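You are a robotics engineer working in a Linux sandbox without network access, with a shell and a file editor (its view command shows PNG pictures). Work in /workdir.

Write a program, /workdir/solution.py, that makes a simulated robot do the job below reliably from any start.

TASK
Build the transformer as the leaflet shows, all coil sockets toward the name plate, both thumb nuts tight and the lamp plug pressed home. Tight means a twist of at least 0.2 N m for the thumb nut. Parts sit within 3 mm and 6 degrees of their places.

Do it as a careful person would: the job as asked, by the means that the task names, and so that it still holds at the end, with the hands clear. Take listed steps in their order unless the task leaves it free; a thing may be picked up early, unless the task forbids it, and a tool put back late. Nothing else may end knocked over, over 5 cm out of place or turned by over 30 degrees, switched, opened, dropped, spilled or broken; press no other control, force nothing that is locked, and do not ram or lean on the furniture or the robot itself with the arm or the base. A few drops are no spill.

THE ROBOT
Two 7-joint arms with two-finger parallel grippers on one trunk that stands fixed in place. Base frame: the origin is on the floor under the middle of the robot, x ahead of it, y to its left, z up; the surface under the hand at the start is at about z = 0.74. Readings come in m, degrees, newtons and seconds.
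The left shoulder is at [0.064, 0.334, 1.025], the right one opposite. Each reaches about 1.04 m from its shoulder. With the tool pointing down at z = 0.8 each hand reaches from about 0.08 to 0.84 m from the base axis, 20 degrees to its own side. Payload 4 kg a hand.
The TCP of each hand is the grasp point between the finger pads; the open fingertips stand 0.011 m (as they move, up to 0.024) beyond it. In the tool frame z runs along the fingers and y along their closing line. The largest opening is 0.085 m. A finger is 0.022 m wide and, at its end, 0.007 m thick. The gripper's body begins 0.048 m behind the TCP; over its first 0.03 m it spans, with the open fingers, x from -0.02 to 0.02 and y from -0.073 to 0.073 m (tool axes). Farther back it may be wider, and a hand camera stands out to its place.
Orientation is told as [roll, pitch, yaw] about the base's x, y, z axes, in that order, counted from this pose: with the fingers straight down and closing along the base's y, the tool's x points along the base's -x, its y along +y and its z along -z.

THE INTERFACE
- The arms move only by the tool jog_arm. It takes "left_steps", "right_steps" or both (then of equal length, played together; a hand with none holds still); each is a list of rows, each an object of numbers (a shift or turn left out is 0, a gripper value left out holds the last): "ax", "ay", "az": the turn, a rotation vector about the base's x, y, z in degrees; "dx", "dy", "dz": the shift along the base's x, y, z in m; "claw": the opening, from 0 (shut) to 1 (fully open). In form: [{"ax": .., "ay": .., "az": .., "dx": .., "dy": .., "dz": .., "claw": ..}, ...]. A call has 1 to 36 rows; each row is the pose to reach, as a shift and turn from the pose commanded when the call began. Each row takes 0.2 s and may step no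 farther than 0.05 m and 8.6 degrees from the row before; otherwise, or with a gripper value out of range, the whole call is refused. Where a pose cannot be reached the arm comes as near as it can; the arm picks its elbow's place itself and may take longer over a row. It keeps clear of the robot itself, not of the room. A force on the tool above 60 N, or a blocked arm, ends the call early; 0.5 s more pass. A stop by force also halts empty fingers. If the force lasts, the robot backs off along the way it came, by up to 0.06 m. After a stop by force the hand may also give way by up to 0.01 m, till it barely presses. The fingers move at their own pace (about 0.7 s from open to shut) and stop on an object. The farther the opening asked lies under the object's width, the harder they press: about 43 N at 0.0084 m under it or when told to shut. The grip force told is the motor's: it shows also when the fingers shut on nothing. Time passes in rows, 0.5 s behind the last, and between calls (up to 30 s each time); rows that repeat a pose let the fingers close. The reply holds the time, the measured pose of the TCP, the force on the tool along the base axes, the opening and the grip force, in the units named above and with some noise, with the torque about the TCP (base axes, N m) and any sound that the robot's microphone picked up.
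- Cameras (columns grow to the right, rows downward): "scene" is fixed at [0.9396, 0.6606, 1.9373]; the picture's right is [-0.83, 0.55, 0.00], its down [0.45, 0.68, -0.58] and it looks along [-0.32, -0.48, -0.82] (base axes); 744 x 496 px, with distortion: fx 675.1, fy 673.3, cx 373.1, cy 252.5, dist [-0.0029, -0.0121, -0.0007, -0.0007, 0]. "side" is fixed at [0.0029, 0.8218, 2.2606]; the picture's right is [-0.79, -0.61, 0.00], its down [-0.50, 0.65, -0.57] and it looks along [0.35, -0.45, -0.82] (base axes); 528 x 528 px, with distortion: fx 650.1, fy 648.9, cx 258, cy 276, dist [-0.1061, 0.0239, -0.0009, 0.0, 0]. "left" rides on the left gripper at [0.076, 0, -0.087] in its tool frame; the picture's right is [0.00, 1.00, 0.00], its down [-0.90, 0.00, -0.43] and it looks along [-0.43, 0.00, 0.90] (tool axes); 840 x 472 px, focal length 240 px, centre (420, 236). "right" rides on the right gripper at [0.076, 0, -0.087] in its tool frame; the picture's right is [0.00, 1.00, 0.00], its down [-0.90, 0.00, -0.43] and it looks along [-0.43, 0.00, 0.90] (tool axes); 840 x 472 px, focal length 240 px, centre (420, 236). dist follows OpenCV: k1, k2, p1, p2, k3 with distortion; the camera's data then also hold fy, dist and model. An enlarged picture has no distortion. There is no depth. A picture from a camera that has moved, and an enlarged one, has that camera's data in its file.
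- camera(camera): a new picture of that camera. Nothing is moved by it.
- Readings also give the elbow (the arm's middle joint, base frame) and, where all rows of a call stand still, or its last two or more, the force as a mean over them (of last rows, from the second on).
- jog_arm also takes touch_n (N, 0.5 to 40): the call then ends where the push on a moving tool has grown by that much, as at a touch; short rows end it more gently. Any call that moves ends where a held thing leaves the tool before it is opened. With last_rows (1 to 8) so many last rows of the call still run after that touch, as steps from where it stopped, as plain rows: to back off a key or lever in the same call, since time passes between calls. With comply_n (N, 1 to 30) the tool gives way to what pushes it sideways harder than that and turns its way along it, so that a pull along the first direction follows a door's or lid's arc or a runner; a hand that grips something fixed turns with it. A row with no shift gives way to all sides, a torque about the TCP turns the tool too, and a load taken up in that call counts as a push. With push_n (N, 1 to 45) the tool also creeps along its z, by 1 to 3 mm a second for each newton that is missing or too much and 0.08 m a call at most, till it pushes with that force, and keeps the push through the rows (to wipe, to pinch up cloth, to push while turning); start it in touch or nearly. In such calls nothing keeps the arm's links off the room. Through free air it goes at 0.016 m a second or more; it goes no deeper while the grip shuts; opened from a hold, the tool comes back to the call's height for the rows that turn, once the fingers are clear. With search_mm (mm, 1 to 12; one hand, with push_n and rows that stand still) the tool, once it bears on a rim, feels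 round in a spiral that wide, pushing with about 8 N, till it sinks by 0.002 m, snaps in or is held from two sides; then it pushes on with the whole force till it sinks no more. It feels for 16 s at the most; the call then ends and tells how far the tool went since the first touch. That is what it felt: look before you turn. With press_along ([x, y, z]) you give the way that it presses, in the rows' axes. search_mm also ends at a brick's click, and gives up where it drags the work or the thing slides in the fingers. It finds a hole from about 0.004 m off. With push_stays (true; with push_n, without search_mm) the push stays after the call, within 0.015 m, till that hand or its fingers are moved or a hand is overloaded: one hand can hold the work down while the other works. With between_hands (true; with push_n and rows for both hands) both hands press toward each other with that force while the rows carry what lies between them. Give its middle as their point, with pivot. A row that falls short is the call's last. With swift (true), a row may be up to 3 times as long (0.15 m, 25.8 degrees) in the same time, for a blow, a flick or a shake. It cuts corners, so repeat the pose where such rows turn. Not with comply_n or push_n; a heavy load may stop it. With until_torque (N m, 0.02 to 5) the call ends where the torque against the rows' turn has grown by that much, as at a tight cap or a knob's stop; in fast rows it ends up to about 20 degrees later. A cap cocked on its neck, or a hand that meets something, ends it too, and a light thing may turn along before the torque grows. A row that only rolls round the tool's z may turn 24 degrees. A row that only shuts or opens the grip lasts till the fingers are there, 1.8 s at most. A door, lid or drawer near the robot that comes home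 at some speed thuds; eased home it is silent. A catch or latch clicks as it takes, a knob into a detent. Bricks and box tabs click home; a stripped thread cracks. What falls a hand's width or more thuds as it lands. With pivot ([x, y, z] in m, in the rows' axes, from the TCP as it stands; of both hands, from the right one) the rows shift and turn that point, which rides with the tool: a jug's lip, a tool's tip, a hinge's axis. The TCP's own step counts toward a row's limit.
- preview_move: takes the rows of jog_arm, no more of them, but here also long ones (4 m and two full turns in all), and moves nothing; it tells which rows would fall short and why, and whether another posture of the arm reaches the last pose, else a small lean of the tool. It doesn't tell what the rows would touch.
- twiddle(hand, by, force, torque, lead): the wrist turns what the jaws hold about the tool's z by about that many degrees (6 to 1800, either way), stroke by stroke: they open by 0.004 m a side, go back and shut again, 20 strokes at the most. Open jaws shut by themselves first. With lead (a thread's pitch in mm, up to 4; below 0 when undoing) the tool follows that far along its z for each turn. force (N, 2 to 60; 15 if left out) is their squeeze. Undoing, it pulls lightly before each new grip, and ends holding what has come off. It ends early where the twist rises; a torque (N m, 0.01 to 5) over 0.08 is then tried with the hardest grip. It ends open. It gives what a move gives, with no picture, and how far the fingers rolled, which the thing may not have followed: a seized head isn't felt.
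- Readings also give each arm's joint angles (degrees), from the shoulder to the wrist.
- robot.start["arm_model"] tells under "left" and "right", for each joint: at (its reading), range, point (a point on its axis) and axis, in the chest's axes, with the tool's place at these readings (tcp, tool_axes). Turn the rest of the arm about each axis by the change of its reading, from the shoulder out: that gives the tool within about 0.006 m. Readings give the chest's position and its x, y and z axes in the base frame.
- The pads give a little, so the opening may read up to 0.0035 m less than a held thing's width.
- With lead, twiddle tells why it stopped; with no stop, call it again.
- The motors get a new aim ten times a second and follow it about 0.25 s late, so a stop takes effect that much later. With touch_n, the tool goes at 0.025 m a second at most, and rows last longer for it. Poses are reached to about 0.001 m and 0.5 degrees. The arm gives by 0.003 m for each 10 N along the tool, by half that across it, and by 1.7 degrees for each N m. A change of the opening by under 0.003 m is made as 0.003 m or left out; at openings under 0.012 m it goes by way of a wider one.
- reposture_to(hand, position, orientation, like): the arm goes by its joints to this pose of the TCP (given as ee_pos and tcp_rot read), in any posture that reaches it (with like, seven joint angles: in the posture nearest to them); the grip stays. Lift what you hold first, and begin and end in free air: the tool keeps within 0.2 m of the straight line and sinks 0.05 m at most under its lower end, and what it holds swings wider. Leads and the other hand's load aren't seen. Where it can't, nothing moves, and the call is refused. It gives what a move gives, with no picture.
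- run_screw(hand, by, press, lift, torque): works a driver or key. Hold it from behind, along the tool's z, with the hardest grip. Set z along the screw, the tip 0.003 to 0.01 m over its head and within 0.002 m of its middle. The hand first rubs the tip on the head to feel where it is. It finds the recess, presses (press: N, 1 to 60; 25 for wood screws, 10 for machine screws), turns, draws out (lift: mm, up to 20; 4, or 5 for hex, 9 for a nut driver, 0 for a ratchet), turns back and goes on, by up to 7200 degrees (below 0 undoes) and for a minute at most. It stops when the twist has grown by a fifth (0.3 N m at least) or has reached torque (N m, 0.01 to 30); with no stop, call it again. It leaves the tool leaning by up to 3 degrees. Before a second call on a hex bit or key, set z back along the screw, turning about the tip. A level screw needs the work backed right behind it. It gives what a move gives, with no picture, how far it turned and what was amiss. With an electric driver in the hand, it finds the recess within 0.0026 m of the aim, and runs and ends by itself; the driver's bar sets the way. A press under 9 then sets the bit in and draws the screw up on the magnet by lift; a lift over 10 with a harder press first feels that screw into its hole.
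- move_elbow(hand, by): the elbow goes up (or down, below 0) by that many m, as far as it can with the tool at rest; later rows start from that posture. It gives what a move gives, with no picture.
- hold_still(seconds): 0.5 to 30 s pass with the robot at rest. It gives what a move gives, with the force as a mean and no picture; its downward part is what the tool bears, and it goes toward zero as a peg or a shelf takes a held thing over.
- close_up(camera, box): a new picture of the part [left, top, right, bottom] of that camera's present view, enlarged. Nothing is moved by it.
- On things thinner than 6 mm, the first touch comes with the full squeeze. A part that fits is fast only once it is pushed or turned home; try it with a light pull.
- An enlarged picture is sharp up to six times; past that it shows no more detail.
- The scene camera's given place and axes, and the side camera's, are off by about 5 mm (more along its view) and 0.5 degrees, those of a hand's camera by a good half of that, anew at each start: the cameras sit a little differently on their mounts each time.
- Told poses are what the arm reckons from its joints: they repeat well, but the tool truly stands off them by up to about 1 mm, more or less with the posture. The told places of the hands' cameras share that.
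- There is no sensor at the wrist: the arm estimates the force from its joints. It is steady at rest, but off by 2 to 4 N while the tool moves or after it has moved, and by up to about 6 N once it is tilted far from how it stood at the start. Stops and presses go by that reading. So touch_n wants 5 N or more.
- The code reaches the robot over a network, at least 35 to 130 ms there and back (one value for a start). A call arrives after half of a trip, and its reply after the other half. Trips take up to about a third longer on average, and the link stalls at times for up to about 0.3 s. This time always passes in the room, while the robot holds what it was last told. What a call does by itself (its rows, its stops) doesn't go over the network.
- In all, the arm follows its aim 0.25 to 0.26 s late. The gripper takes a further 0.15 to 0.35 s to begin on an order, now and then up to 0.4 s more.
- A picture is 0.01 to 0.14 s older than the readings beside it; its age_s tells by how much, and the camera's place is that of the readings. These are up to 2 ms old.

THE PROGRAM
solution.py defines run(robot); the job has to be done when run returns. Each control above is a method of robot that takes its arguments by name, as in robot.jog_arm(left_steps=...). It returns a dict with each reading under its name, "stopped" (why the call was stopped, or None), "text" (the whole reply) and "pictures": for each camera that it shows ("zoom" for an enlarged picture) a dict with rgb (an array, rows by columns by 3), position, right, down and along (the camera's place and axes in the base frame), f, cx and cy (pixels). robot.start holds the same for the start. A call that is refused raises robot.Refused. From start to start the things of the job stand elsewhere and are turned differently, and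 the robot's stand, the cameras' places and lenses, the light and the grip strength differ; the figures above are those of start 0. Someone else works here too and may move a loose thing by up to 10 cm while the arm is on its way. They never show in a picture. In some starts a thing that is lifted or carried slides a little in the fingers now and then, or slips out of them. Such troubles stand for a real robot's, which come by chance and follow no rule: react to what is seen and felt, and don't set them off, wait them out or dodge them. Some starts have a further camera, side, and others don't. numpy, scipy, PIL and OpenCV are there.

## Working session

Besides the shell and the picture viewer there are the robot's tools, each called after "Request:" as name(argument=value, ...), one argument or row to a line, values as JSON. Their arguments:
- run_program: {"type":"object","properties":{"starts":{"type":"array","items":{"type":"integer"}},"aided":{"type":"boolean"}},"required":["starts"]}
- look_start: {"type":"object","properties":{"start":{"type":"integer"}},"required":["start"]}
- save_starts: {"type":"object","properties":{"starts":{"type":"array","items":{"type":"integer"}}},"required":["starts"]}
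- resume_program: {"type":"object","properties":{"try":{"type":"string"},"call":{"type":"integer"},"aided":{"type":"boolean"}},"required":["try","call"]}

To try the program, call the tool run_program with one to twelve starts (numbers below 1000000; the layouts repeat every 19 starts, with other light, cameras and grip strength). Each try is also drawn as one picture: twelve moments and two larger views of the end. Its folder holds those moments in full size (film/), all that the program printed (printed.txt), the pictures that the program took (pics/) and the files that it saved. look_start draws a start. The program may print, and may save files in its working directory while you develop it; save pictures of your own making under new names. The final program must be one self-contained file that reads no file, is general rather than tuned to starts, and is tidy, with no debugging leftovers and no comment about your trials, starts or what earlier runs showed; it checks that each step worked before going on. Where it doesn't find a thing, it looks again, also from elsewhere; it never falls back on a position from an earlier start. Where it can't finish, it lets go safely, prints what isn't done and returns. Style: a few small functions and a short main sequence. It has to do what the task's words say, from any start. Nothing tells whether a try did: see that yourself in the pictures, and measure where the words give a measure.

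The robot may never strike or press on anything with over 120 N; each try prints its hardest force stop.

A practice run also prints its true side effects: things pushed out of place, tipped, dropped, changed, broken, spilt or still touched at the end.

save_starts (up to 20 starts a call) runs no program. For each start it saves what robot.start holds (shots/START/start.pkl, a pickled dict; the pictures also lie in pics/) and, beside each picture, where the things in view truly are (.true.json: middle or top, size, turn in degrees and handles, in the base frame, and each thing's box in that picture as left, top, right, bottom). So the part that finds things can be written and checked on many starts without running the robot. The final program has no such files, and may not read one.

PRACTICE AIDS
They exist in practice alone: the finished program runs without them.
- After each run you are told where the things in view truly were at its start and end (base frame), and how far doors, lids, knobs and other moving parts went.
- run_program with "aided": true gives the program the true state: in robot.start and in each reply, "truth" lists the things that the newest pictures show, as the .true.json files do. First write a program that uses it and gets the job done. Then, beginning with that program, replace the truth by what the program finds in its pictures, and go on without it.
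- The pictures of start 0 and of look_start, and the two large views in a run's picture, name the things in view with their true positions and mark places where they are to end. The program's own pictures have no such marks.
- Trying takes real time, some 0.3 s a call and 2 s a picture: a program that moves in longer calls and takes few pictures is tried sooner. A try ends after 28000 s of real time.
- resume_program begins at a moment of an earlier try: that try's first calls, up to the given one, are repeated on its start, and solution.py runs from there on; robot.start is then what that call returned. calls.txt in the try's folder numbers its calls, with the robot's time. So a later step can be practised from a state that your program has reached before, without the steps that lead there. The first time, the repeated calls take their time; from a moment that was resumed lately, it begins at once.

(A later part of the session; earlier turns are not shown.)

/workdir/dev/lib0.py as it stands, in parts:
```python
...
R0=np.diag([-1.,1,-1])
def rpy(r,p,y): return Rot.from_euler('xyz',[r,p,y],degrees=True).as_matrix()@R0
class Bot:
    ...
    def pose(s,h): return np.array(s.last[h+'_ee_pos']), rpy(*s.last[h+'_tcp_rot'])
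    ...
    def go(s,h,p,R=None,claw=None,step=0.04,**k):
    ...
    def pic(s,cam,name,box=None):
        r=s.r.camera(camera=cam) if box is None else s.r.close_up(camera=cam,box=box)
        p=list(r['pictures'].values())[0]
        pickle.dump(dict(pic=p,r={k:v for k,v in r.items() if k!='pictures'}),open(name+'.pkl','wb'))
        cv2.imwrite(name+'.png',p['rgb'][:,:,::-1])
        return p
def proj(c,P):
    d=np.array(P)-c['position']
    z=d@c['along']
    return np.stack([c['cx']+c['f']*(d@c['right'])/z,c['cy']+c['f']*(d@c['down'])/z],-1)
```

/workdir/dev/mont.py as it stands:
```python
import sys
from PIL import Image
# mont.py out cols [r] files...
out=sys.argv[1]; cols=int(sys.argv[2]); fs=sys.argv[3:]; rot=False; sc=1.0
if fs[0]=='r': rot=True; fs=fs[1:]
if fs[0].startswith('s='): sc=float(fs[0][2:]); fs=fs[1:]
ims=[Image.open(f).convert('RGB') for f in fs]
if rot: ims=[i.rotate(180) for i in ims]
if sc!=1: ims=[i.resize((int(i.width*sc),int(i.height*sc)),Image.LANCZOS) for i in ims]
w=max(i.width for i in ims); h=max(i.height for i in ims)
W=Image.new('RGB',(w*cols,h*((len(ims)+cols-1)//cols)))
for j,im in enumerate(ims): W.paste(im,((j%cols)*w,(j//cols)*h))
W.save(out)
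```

View /tmp/a.png

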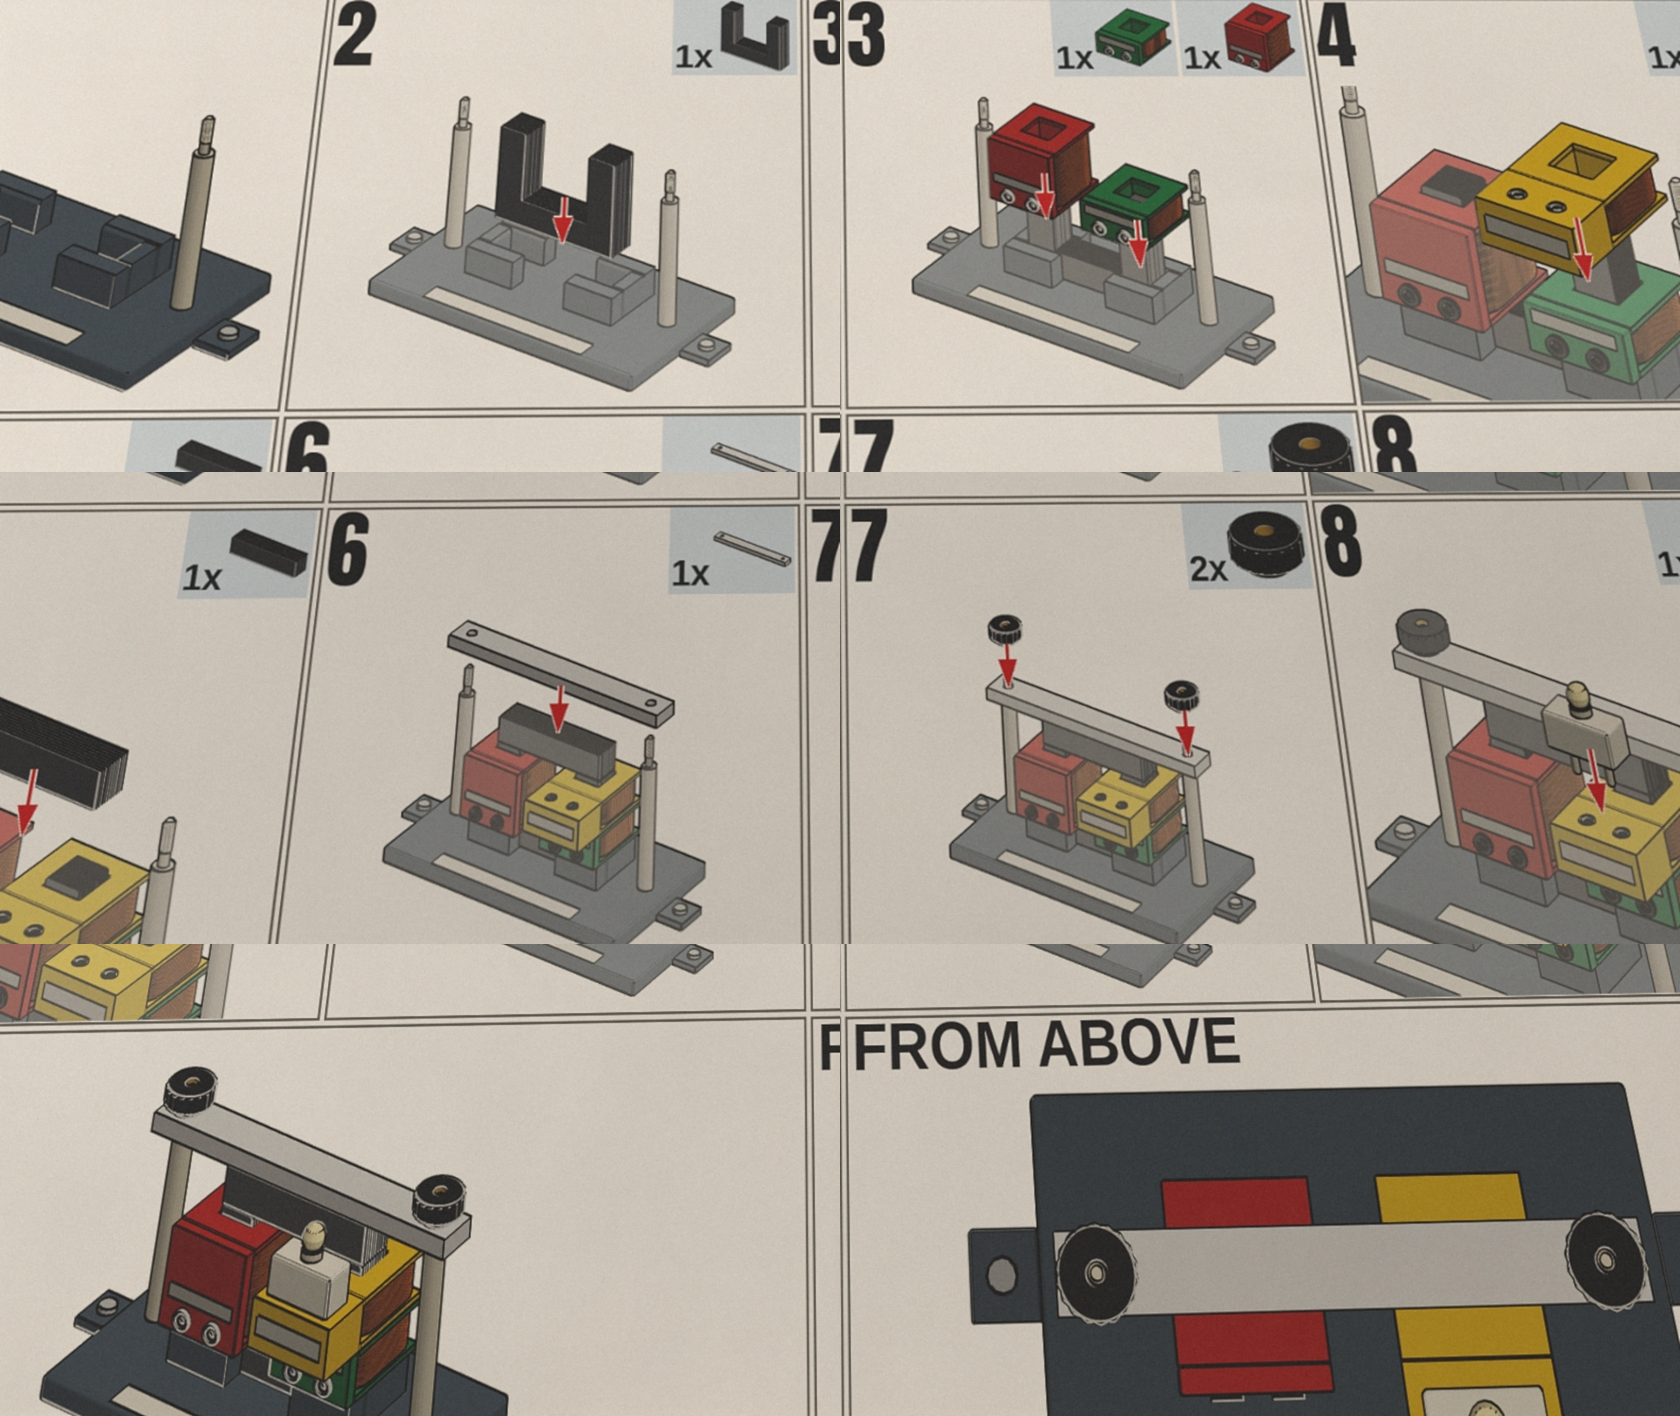

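View /tmp/b.png

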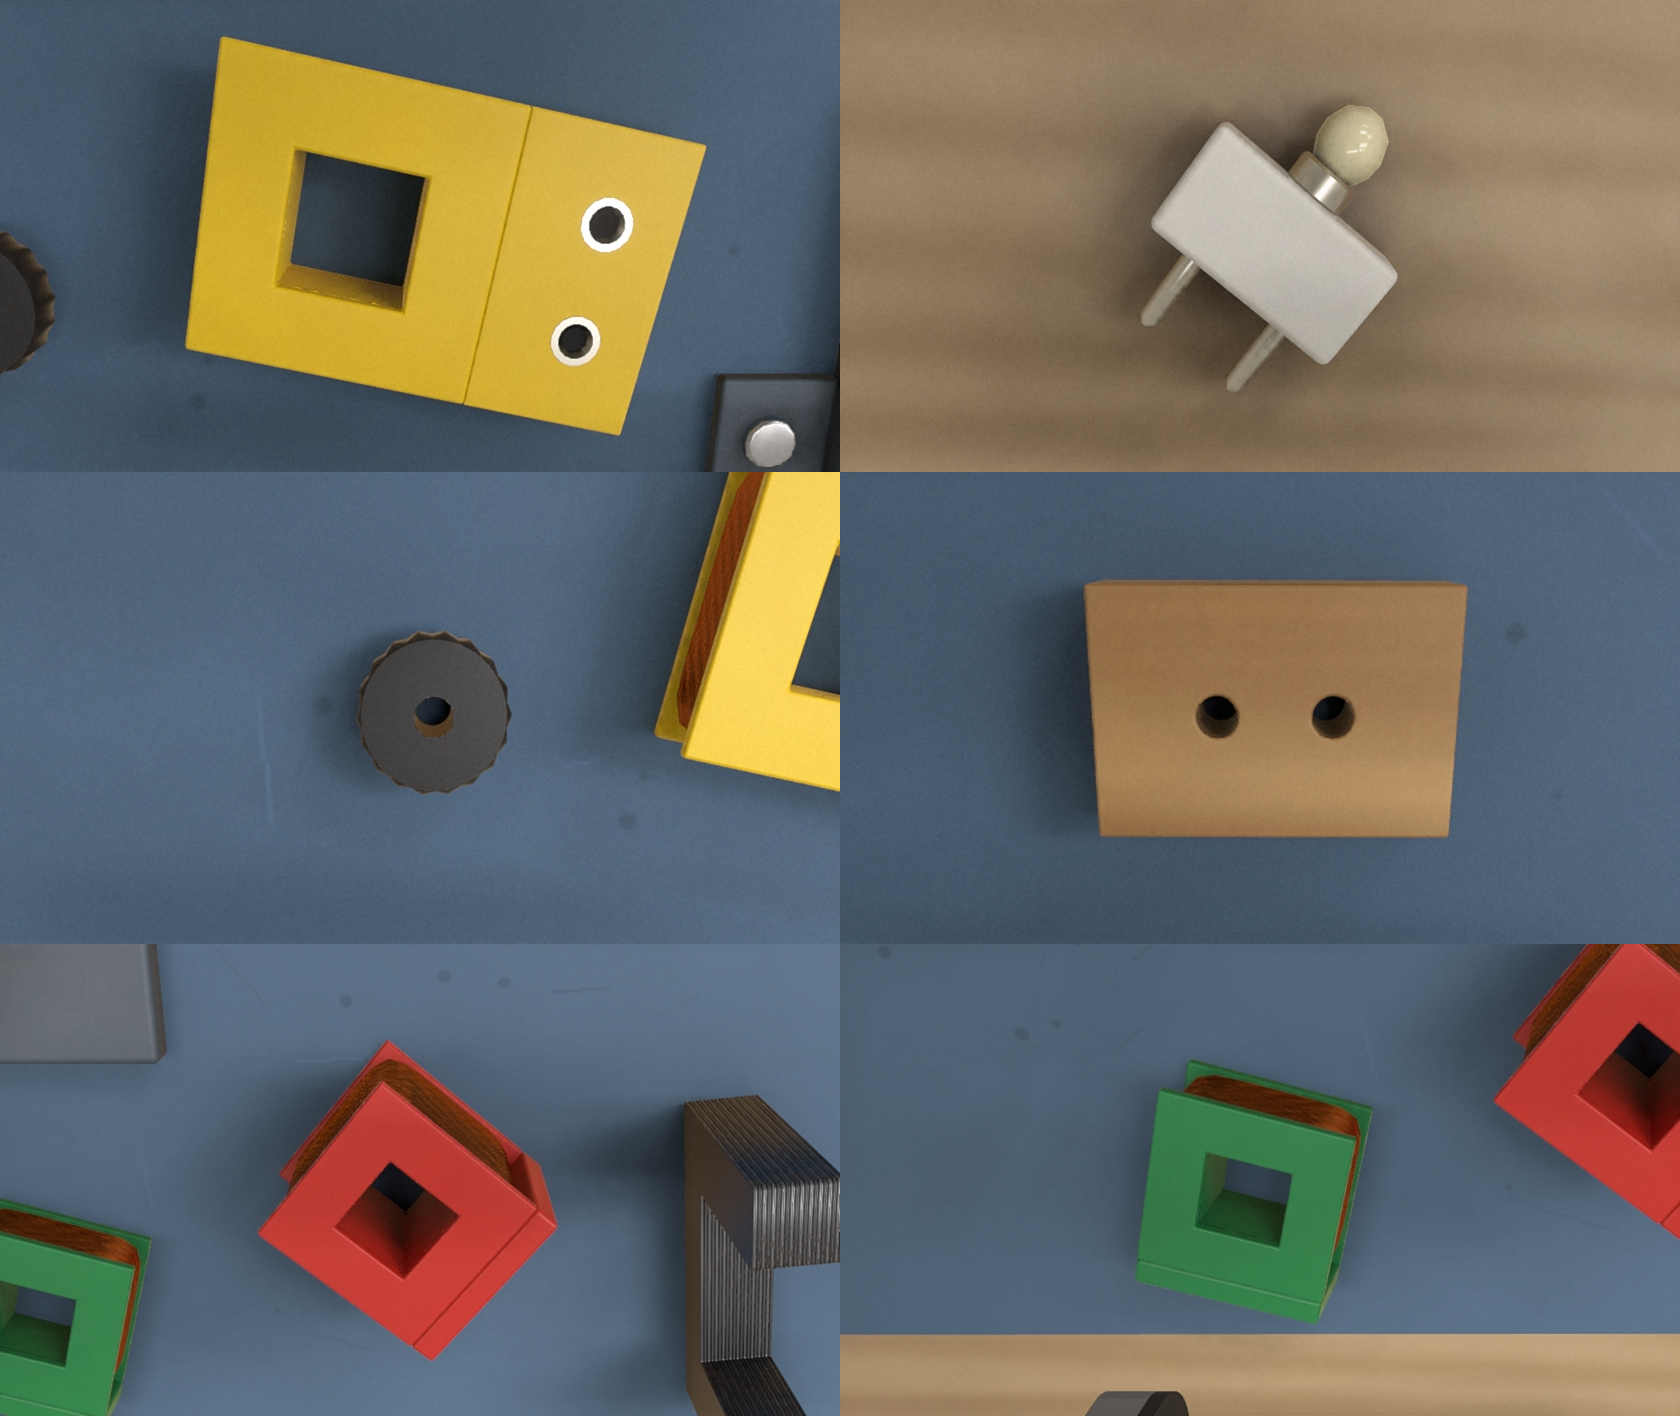

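View /tmp/c.png

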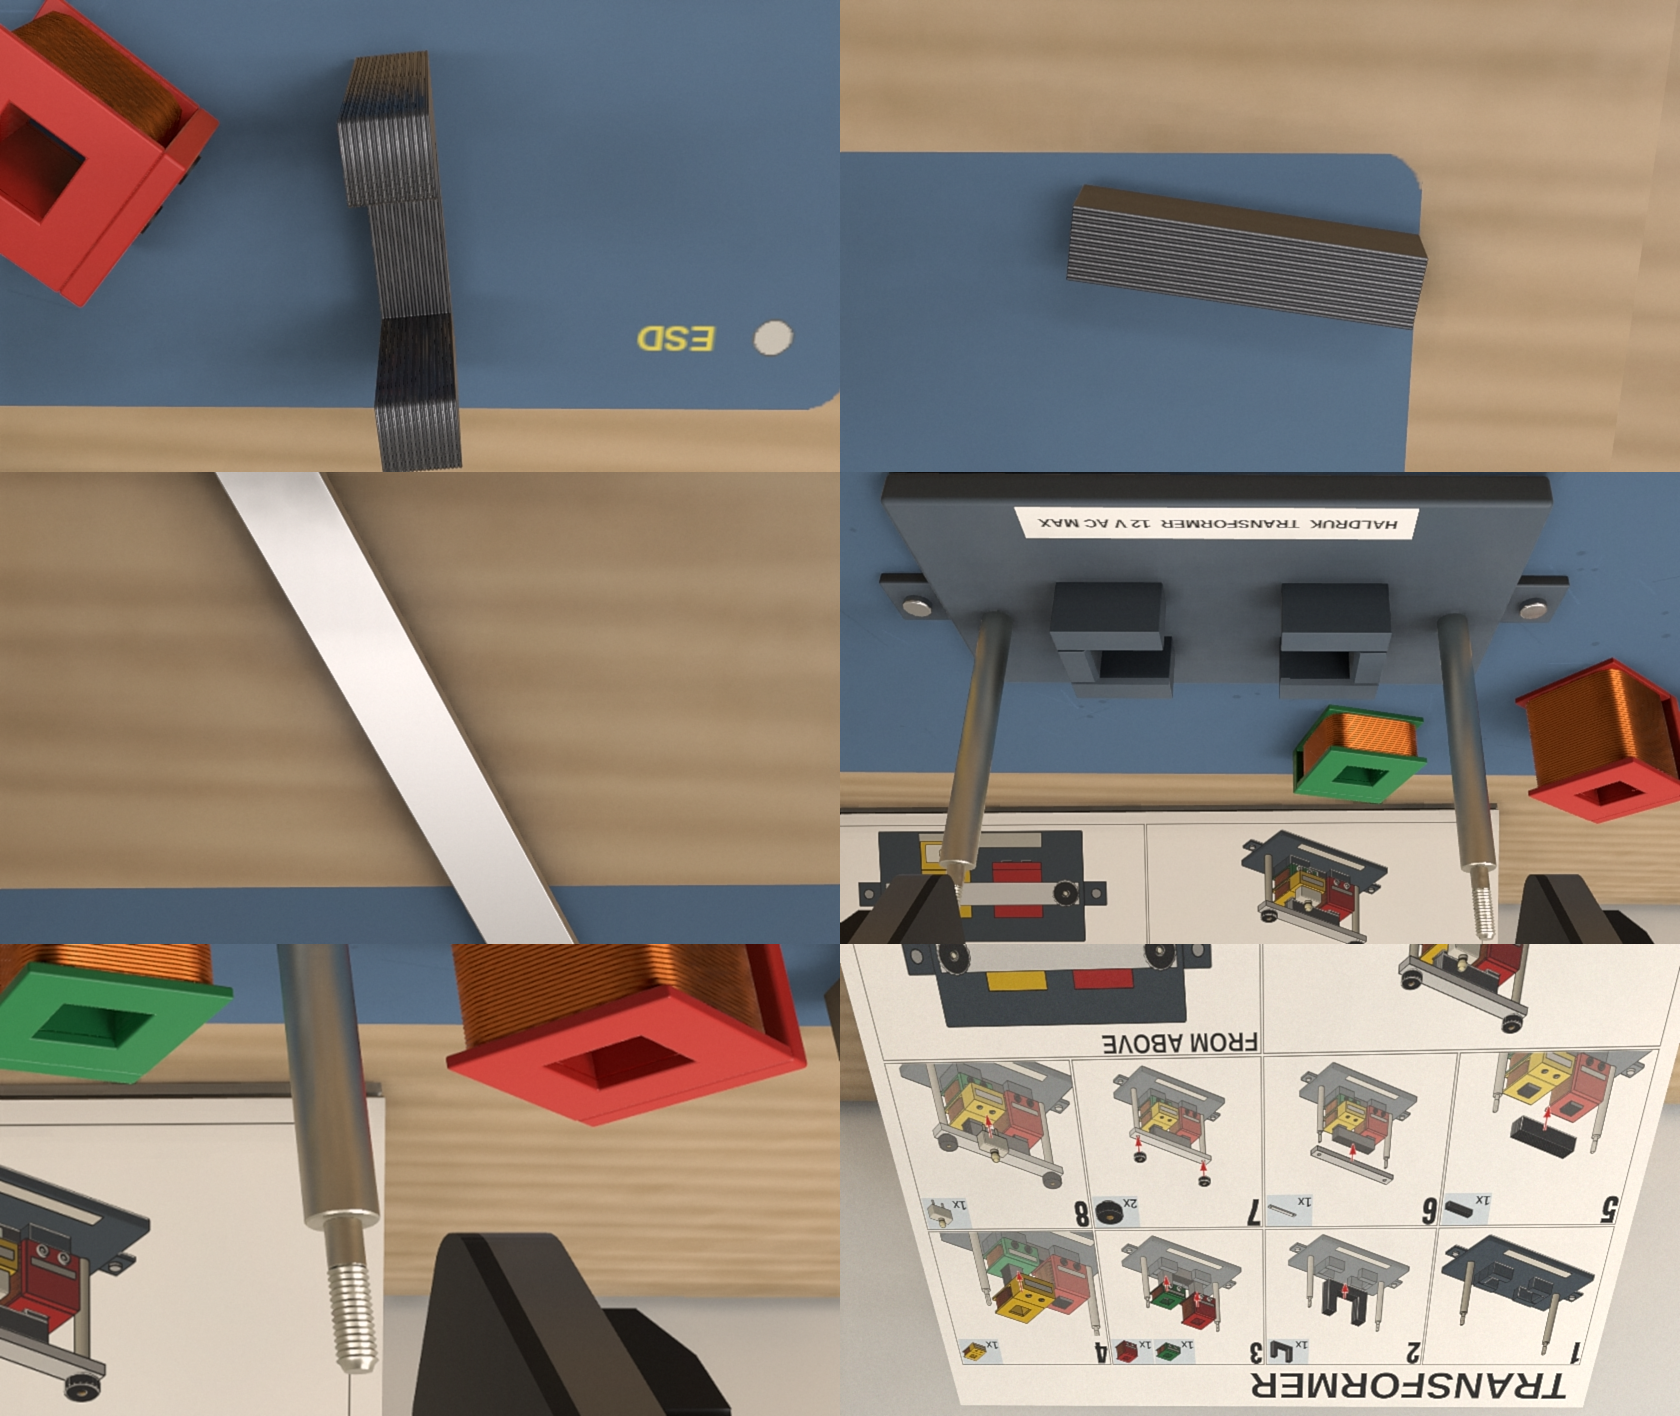

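```bash
cd /workdir; cat >> dev/lib0.py <<'E'
def camof(b,h):
    p,R=b.pose(h)
    return dict(position=p+R@[0.076,0,-0.087],right=R@[0,1,0],down=R@[-0.902,0,-0.432],along=R@[-0.432,0,0.902],f=240.4,cx=420,cy=236)
def zoom(b,h,name,P,half):
    c=camof(b,h)
    u=proj(c,P); k=half*240/((np.array(P)-c['position'])@c['along'])
    box=[max(0,u[0]-k*1.78),max(0,u[1]-k),min(840,u[0]+k*1.78),min(472,u[1]+k)]
    return b.pic(h,name,[int(x) for x in box])
def aim(b,h,P,R,dist,v=-0.3):
    ray=R@(np.array([-0.432,0,0.902])+v*np.array([-0.902,0,-0.432])); ray/=np.linalg.norm(ray)
    p=np.array(P)-dist*ray-R@[0.076,0,-0.087]
    r=b.go(h,p,R); print(np.round(p,3),r[h+'_ee_pos'],r[h+'_tcp_rot'],r[h+'_joint angles'],r.get(h+" joints allow a turn about the tool's z of"))
E
cat dev/lib0.py > solution.py; cat >> solution.py <<'E'
def run(robot):
    b=Bot(robot)
    B=[0.64,0,0.77]
    b.go('left',[0.4,0.4,1.05])
    i=0
    for (r,p,y,d) in [(0,0,0,.27),(0,-25,0,.28),(0,20,0,.27),(0,0,-45,.27),(0,0,-90,.3),(0,0,-135,.27),(0,0,-180,.27),(0,20,-180,.27),(0,0,-225,.28),(0,0,-270,.3)]:
        aim(b,'right',B,rpy(r,p,y),d); zoom(b,'right',f'R{i}',B,0.085 if y%180==0 else 0.115); i+=1
    b.go('right',[0.55,-0.1,1.0],rpy(0,0,-140)); b.go('right',[0.5,-0.1,1.0],rpy(0,0,0))
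    aim(b,'right',[.64,0,.81],rpy(0,-50,0),.25); zoom(b,'right','Rs',[.64,0,.81],.08)
    zoom(b,'right','Rs1',[.64,-.083,.85],.03); zoom(b,'right','Rs2',[.64,.083,.85],.03)
    b.go('right',[0.5,-0.2,0.95])
    aim(b,'right',[.608,-.269,.747],rpy(0,-40,0),.16,0.1); zoom(b,'right','nuts',[.608,-.269,.747],.03)
    b.go('right',[0.5,-0.2,1.0],rpy(0,0,0))
    b.go('right',[0.5,-0.15,0.95],rpy(0,0,0))
    b.go('left',[0.45,0.22,1.0],rpy(0,0,90))
    b.go('left',[0.5,0.08,1.04],rpy(0,60,90)@Rot.from_euler('z',0).as_matrix())
    print(b.last['text'])
    b.pic('left','g0')
    b.go('right',[0.5,-0.15,0.95],rpy(0,0,-90))
    b.pic('left','g1')
    b.go('left',[0.45,0.3,1.0],rpy(0,0,90))
    b.go('left',[0.45,0.3,1.0],rpy(0,0,0))
    b.go('right',[0.55,-0.1,0.95],rpy(0,0,-90))
    b.go('right',[0.55,-0.1,0.95],rpy(0,0,-90))
    for k,c in enumerate([1,.6,.25,0]):
        b.go('right',[0.55,-0.1,0.95],claw=c); b.go('right',[0.55,-0.1,0.95],claw=c); print(c,b.last['right_finger_gap']); b.pic('right',f'f{k}')
E
```

```text
(no output)
```

Request:
run_program(
  starts=[0],
)

```text
start 0: the program ran to its end; ended at 62 s after 53 calls; force stops 0; side effects: none; picture: runs/004_start0/film.png
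truly, at the start (base frame, m): horseshoe core middle [0.739, 0.243, 0.776], turned -174.0 degrees; red coil middle [0.715, 0.154, 0.764], turned 140.0 degrees; green coil middle [0.755, 0.05, 0.752], turned 74.0 degrees; yellow coil middle [0.597, -0.187, 0.752], turned 168.0 degrees; iron yoke middle [0.522, 0.334, 0.75], turned 81.0 degrees; clamp bar middle [0.448, 0.048, 0.745], turned -152.0 degrees; thumb nut middle [0.613, 0.269, 0.747], turned -151.0 degrees; thumb nut middle [0.608, -0.269, 0.747], turned 101.0 degrees; lamp plug middle [0.437, -0.134, 0.749], turned -129.0 degrees; blue resistor middle [0.537, 0.607, 0.765], turned -90.0 degrees; white link plug middle [0.599, 0.607, 0.765], turned -90.0 degrees
truly, at the end (base frame, m): horseshoe core middle [0.739, 0.243, 0.776], turned -174.0 degrees; red coil middle [0.715, 0.154, 0.764], turned 140.0 degrees; green coil middle [0.755, 0.05, 0.752], turned 74.0 degrees; yellow coil middle [0.597, -0.187, 0.752], turned 168.0 degrees; iron yoke middle [0.522, 0.334, 0.75], turned 81.0 degrees; clamp bar middle [0.448, 0.048, 0.745], turned -152.0 degrees; thumb nut middle [0.613, 0.269, 0.747], turned -151.0 degrees; thumb nut middle [0.608, -0.269, 0.747], turned 101.0 degrees; lamp plug middle [0.437, -0.134, 0.749], turned -129.0 degrees; lamp holder middle [0.69, -0.29, 0.75], turned -90.0 degrees; blue resistor middle [0.537, 0.607, 0.765], turned -90.0 degrees; white link plug middle [0.599, 0.607, 0.765], turned -90.0 degrees; transformer leaflet middle [0.948, -0.063, 0.873], turned -88.0 degrees; black transistor middle [0.661, 0.609, 0.765], turned -90.0 degrees
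[0.674 0.    0.95 ] [0.6741, -0.0004, 0.9491] [0.0, 0.0, -0.1] [27.8, 70.9, -23.2, 2.3, 23.0, 106.9, 151.2] [320.0, -20.0]
[0.59  0.    0.956] [0.5887, 0.0004, 0.9565] [0.0, -25.1, -0.1] [29.0, 35.3, -18.0, 81.7, 35.9, 50.3, 117.8] [360.0, -70.0]
[0.734 0.    0.927] [0.6726, -0.0002, 0.9381] [0.1, 1.0, 0.1] [27.6, 71.8, -22.5, 2.4, 21.6, 106.9, 151.4] [320.0, -20.0]
[ 0.664 -0.024  0.95 ] [0.6642, -0.0255, 0.9505] [-0.2, 0.0, -45.1] [24.0, 60.6, -13.8, 25.2, 12.0, 95.0, 105.0] [290.0, -70.0]
[ 0.64  -0.03   0.979] [0.6399, -0.0286, 0.9793] [0.2, 0.2, -90.0] [25.1, 53.7, -8.1, 34.0, 6.4, 92.2, 60.3] [250.0, -120.0]
[ 0.616 -0.024  0.95 ] [0.6161, -0.0243, 0.9509] [-0.1, -0.1, -134.8] [28.5, 50.1, -0.5, 46.1, 0.4, 83.9, 16.4] [210.0, -170.0]
[ 0.606 -0.     0.95 ] [0.6056, -0.0004, 0.9491] [0.0, 0.1, 180.0] [34.0, 50.4, 8.2, 46.0, -6.3, 83.9, -28.1] [160.0, -220.0]
[ 0.546 -0.     0.927] [0.5472, 0.0001, 0.9271] [0.0, 19.8, 179.9] [50.3, 33.8, 15.5, 86.8, 5.0, 44.8, -41.6] [180.0, -250.0]
[0.617 0.023 0.96 ] [0.6165, 0.0234, 0.9598] [0.1, 0.1, 135.2] [37.2, 55.2, 18.1, 34.8, -14.7, 91.4, -71.8] [110.0, -260.0]
[0.64  0.03  0.979] [0.6391, 0.0295, 0.9789] [-0.2, 0.2, 89.8] [34.3, 63.1, 22.8, 13.6, -20.7, 104.2, -119.1] [50.0, -290.0]
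[0.541 0.    0.941] [0.5423, -0.0002, 0.9418] [0.2, -49.7, -0.3] [63.9, 30.9, 15.1, 110.9, 81.1, 30.4, 56.4] [340.0, -120.0]
[ 0.571 -0.269  0.78 ] [0.5709, -0.2697, 0.7803] [0.1, -40.3, -0.3] [5.4, 44.1, -7.6, 131.3, 161.3, 36.9, 10.1] [280.0, -180.0]
t: 46.2
left_ee_pos: [0.4319, 0.2814, 1.0159]
left_tcp_rot: [-0.1, 0.1, 59.5]
left_ft_force: [-1.6, -1.2, 1.4]
left_moment: [0.16, -0.16, -0.02]
left_finger_gap: 0.0852
left_finger_force: 0.1
left_joint angles: [52.9, 66.8, 126.4, 101.2, -56.4, 117.5, -175.0]
left_elbow: [0.3071, 0.03, 1.1859]
left hand out of reach, approached as far as the arm can: row 1 (row 1: joint 6, 7 at its end (1 is at the shoulder); short by 0.023 m and 7.0 degrees)
right_ee_pos: [0.4996, -0.1506, 0.9507]
right_tcp_rot: [0.1, -0.2, 0.1]
right_ft_force: [0.0, 0.3, -1.5]
right_moment: [0.09, 0.06, -0.07]
right_finger_gap: 0.0852
right_finger_force: 0.0
right_joint angles: [53.7, 33.3, 50.9, 90.5, 152.8, -69.1, 2.4]
right_elbow: [0.2049, -0.145, 1.374]
left joints allow a turn about the tool's z of: [360.0, 0.0]
chest position: [0.0001, 0.0, 1.0247]
chest axes: [[1.0, 0.0, 0.0], [0.0, 1.0, 0.0], [0.0, 0.0, 1.0]]
1 0.0852
0.6 0.0512
0.25 0.0211
0 0.0
```

```bash
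cd /workdir/runs/004_start0; python3 ../../dev/mont.py /tmp/a.png 2 R0.png R4.png R7.png Rs.png Rs1.png nuts.png;  python3 ../../dev/mont.py /tmp/b.png 2 f0.png f2.png g0.png g1.png
```

```text
(no output)
```

View /tmp/a.png

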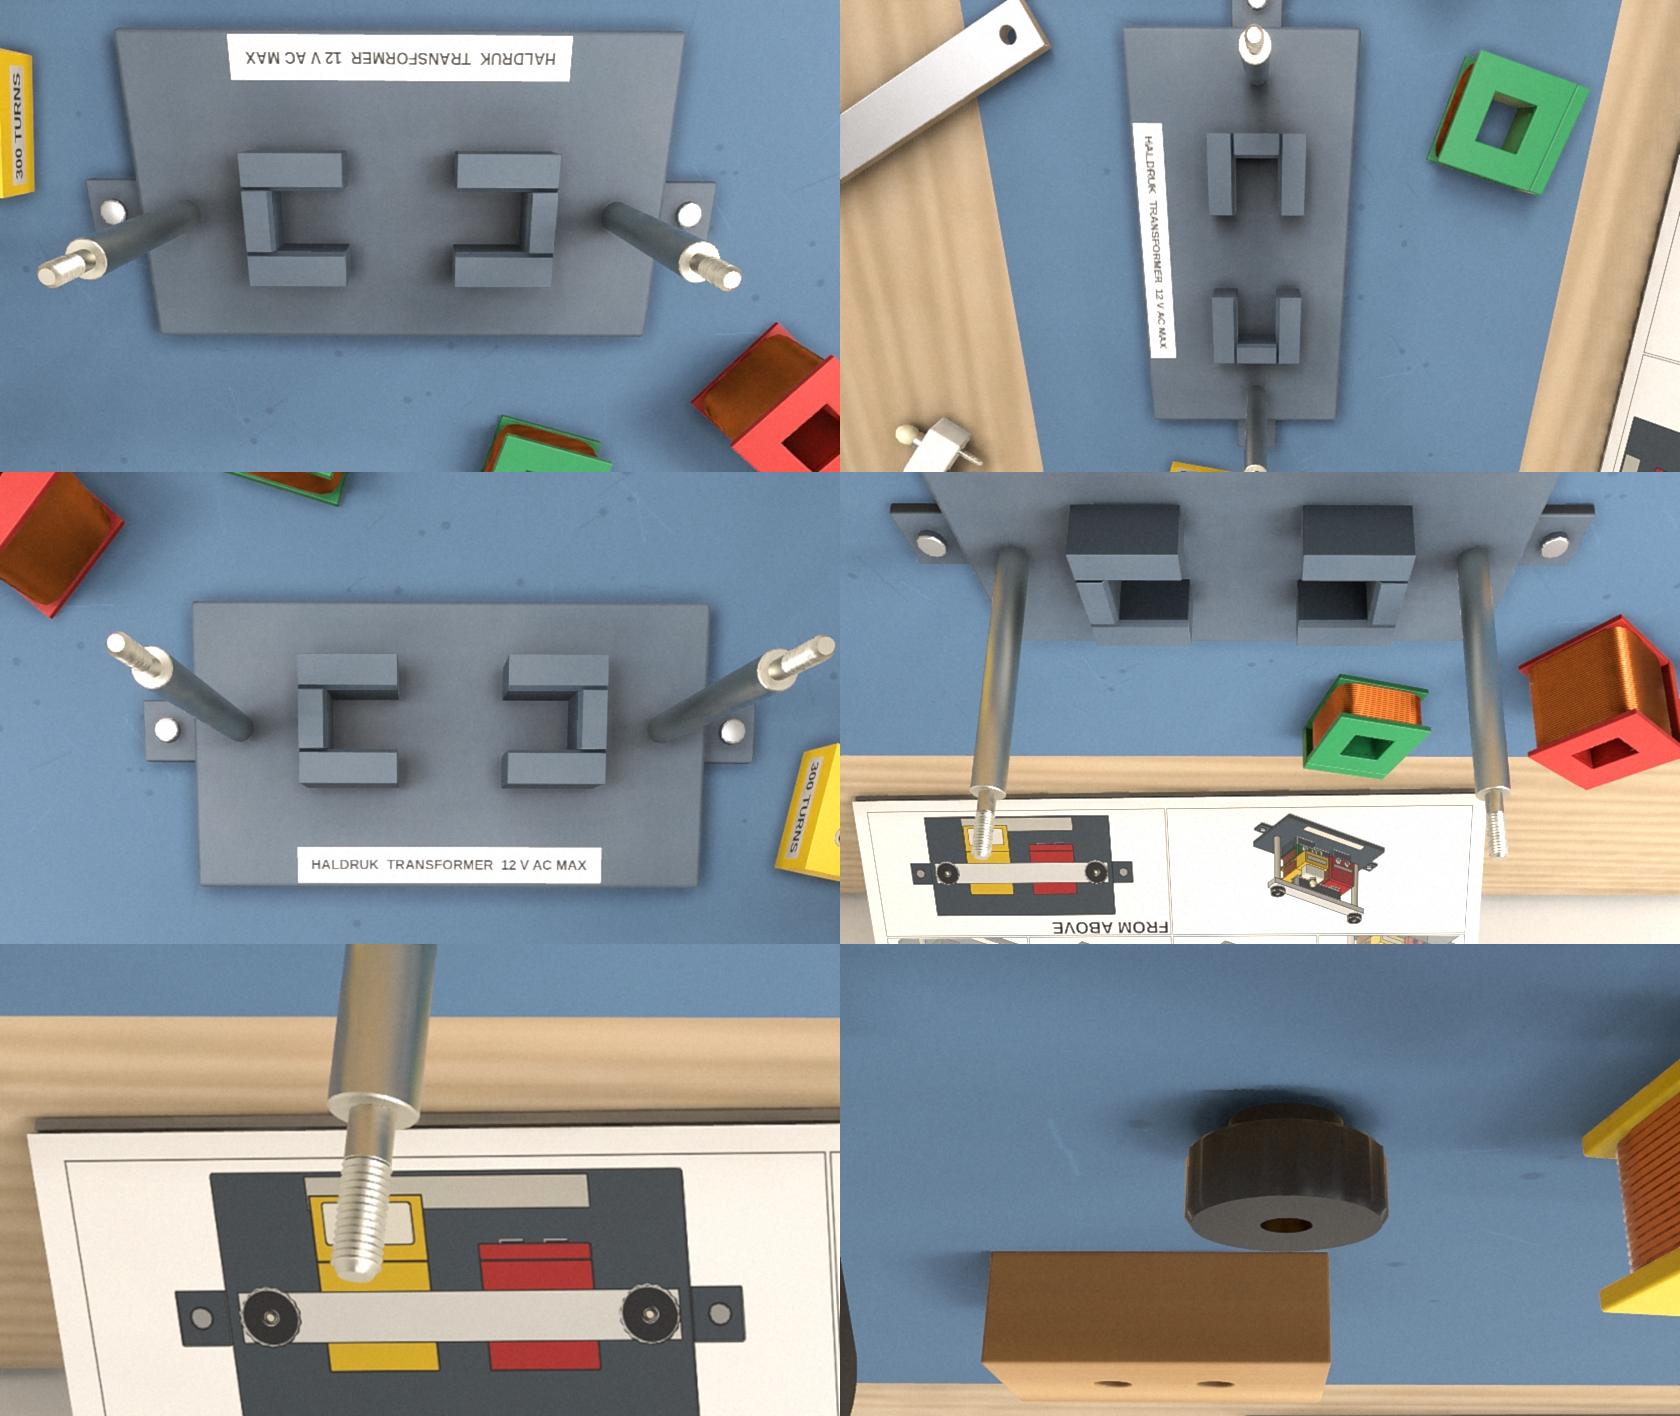

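View /tmp/b.png

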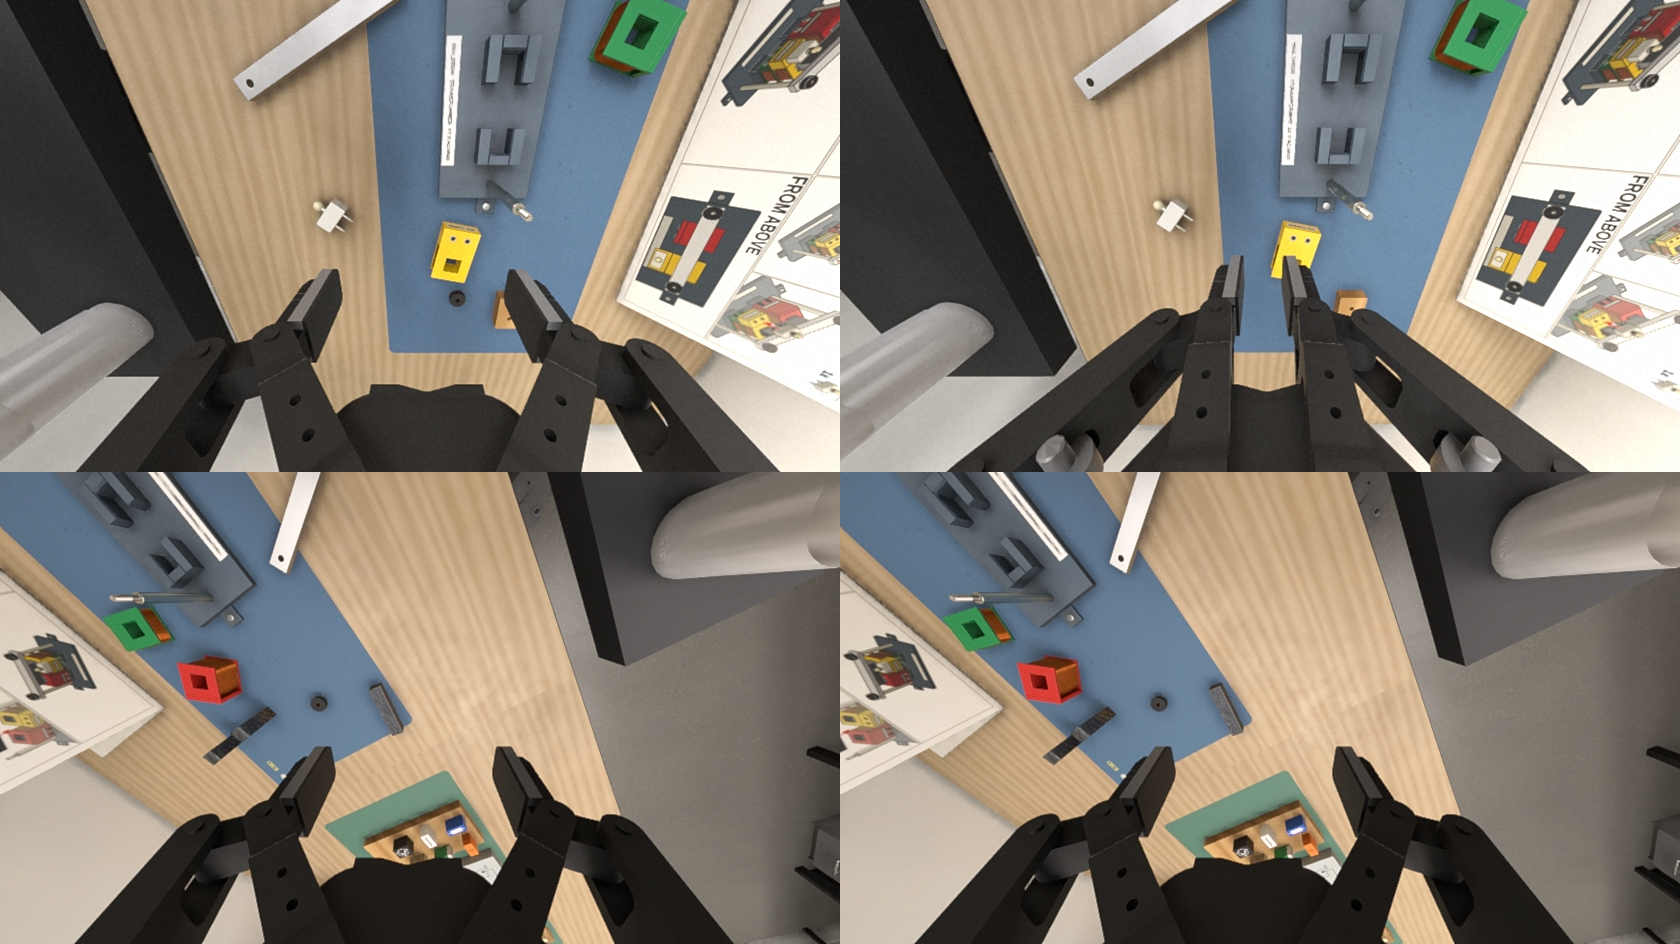

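```bash
cd /workdir; cat > dev/tri.py <<'E'
import pickle,numpy as np
from scipy.optimize import least_squares
from scipy.spatial.transform import Rotation as Rot
np.set_printoptions(precision=4,suppress=True)
D='runs/004_start0/'
C={k:pickle.load(open(D+k+'.pkl','rb')) for k in ['R0','R4','R7','Rs','Rs1','nuts']}
off=dict(R0=(0,0),R4=(840,0),R7=(0,472),Rs=(840,472),Rs1=(0,944),nuts=(840,944))
obs=dict(
lab_f_m=dict(R0=(227,34),R4=(1151,358),R7=(601,883)),lab_f_p=dict(R0=(573,36),R4=(1132,123),R7=(298,882)),
lab_b_m=dict(R0=(231,80),R4=(1176,358),R7=(601,848)),lab_b_p=dict(R0=(569,81),R4=(1162,123),R7=(298,847)),
base_f_m=dict(R0=(116,29),R4=(1154,418),R7=(697,886)),base_f_p=dict(R0=(684,31),R4=(1124,28),R7=(201,884)),
base_b_m=dict(R0=(161,332),R4=(1336,418),R7=(708,605)),base_b_p=dict(R0=(644,335),R4=(1360,30),R7=(193,602)),
cr_f_m_out=dict(R0=(237,152),R7=(605,788),R4=(1215,362),Rs=(1069,554)),cr_f_m_in=dict(R0=(346,152),R7=(508,787),Rs=(1181,554)),
cr_f_m_in2=dict(R0=(346,187),R7=(508,755),Rs=(1184,580)),cr_b_m_in2=dict(R0=(346,254),R7=(509,686),Rs=(1190,625)),
cr_b_m_in=dict(R0=(346,286),R7=(509,655),Rs=(1192,644)),cr_b_p_out=dict(R0=(552,287),R7=(297,654),R4=(1305,133)),cr_f_p_out=dict(R0=(562,154),R7=(299,785),R4=(1207,133),Rs=(1414,556)),
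end_m=dict(R0=(274,190),R7=(577,751),Rs=(1103,582)),end_p=dict(R0=(526,191),R7=(327,749),Rs=(1379,584)),
tip_m=dict(R0=(48,276),R7=(827,644),Rs=(982,856),Rs1=(356,1274)),tip_p=dict(R0=(732,279),R7=(116,641),R4=(1254,35),Rs=(1499,855)),
sh_m=dict(R0=(86,259),R7=(778,670),Rs=(988,793),Rs1=(374,1108)),sh_p=dict(R0=(698,262),R7=(151,667),R4=(1254,44),Rs=(1493,793)),
scr_m=dict(R0=(113,212),R7=(733,731),Rs=(931,546)),scr_p=dict(R0=(689,214),R7=(166,729),Rs=(1555,547)),
)
names=list(obs)
def cam(k,m):
    c=C[k]['pic']; A=np.c_[c['right'],c['down'],c['along']]
    return c['position']+A@m[:3],A@Rot.from_rotvec(m[3:]).as_matrix(),c
def res(x):
    m=x[:6]; P=x[6:].reshape(-1,3); r=[]
    for n,p in zip(names,P):
        for k,u in obs[n].items():
            o,A,c=cam(k,m); d=(p-o)@A
            r+=[c['cx']+c['f']*d[0]/d[2]-u[0]+off[k][0],c['cy']+c['f']*d[1]/d[2]-u[1]+off[k][1]]
    return np.r_[r,m[:3]/.003,m[3:]/.006]
s=least_squares(res,np.r_[np.zeros(6),np.tile([.64,0,.76],len(names))],loss='soft_l1')
print(s.x[:3]*1000,np.degrees(s.x[3:6]),np.std(s.fun))
for n,p in zip(names,s.x[6:].reshape(-1,3)): print(n,np.round((p-[.64,0,.74])*1000,1))
for k in C: print(k,C[k]['pic']['f'],C[k]['pic']['rgb'].shape)
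E
python3 dev/tri.py
```

```text
[-2.1351 -0.071   7.2712] [ 0.2229  0.3797 -0.8235] 1.1677867961894468
lab_f_m [-61.4 -67.2  16.5]
lab_f_p [-62.8  47.4  14. ]
lab_b_m [-48.2 -67.6  14.2]
lab_b_p [-49.5  47.8  11.5]
base_f_m [ -62.3 -103.7   16. ]
base_f_p [-64.6  85.5   9.5]
base_b_m [  42.7 -105.8    8.6]
base_b_p [39.7 86.3 12.3]
cr_f_m_out [-26.6 -62.6  34.3]
cr_f_m_in [-27.3 -27.6  34.4]
cr_f_m_in2 [-16.5 -27.8  34.5]
cr_b_m_in2 [  6.1 -28.2  33.8]
cr_b_m_in [ 16.9 -28.2  33.6]
cr_b_p_out [16.3 44.5 32.9]
cr_f_p_out [-27.4  43.7  33.9]
end_m [-15.1 -52.5  34.4]
end_p [-15.9  34.1  34.3]
tip_m [ -4.3 -86.9 124.7]
tip_p [ -5.5  69.6 122.5]
sh_m [ -4.4 -87.  103.4]
sh_p [ -5.7  69.5 102. ]
scr_m [  -3.9 -116.6   11.1]
scr_p [-6.1 97.9  9.8]
R0 718.2 (472, 840, 3)
R4 591.0 (472, 840, 3)
R7 718.2 (472, 840, 3)
Rs 704.8 (472, 840, 3)
Rs1 1801.2 (472, 840, 3)
nuts 1247.0 (472, 840, 3)
```

```bash
cd /workdir; cat >> dev/tri.py <<'E'
i=0
for n in names:
    print(n,end=' ')
    for k in obs[n]:
        print(k,np.round(s.fun[i:i+2],0),end=' '); i+=2
    print()
for k in C:
    r=C[k]['r']; c=C[k]['pic']
    R=Rot.from_euler('xyz',r['right_tcp_rot'],degrees=True).as_matrix()@np.diag([-1,1,-1])
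    print(k,R.T@(c['position']-r['right_ee_pos']),R.T@c['along'],c['cx'],c['cy'],c['age_s'])
E
python3 dev/tri.py | tail -30
```

```text
scr_p [-6.1 97.9  9.8]
R0 718.2 (472, 840, 3)
R4 591.0 (472, 840, 3)
R7 718.2 (472, 840, 3)
Rs 704.8 (472, 840, 3)
Rs1 1801.2 (472, 840, 3)
nuts 1247.0 (472, 840, 3)
lab_f_m R0 [0. 0.] R4 [-0. -0.] R7 [0. 0.] 
lab_f_p R0 [ 1. -0.] R4 [0. 0.] R7 [0. 0.] 
lab_b_m R0 [0. 0.] R4 [-0. -1.] R7 [ 1. -0.] 
lab_b_p R0 [0. 0.] R4 [-0. -0.] R7 [ 1. -0.] 
base_f_m R0 [0. 1.] R4 [-1. -0.] R7 [0. 1.] 
base_f_p R0 [0. 2.] R4 [-1. -0.] R7 [1. 1.] 
base_b_m R0 [1. 2.] R4 [-0. -0.] R7 [2. 1.] 
base_b_p R0 [-0.  1.] R4 [-1. -1.] R7 [ 0. -0.] 
cr_f_m_out R0 [ 2. -0.] R7 [-0. -3.] R4 [-3. -0.] Rs [-3.  0.] 
cr_f_m_in R0 [-1. -1.] R7 [-4. -2.] Rs [-0.  0.] 
cr_f_m_in2 R0 [-0. -1.] R7 [-2. -1.] Rs [-1.  0.] 
cr_b_m_in2 R0 [1. 1.] R7 [-0.  1.] Rs [-1.  0.] 
cr_b_m_in R0 [ 2. -0.] R7 [ 0. -0.] Rs [-1.  0.] 
cr_b_p_out R0 [ 0. -0.] R7 [ 1. -0.] R4 [-0. -0.] 
cr_f_p_out R0 [ 1. -0.] R7 [ 0. -2.] R4 [-2. -0.] Rs [-0. -0.] 
end_m R0 [-2. -0.] R7 [ 0. -0.] Rs [ 4. -0.] 
end_p R0 [ 5. -0.] R7 [-0. -0.] Rs [-3. -0.] 
tip_m R0 [1. 1.] R7 [-1.  1.] Rs [-1.  0.] Rs1 [-1.  0.] 
tip_p R0 [1. 1.] R7 [1. 0.] R4 [-1. -2.] Rs [-3. -0.] 
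sh_m R0 [ 2. -0.] R7 [ 0. -0.] Rs [-0. -1.] Rs1 [-0.  1.] 
sh_p R0 [ 4. -0.] R7 [ 1. -1.] R4 [-1. -0.] Rs [-2. -0.] 
scr_m R0 [-0.  1.] R7 [1. 1.] Rs [ 2. -0.] 
scr_p R0 [2. 1.] R7 [0. 1.] Rs [-1. -0.] Traceback (most recent call last):
  File "/workdir/dev/tri.py", line 44, in <module>
    R=Rot.from_euler('xyz',r['right_tcp_rot'],degrees=True).as_matrix()@np.diag([-1,1,-1])
                           ~^^^^^^^^^^^^^^^^^
KeyError: 'right_tcp_rot'
```

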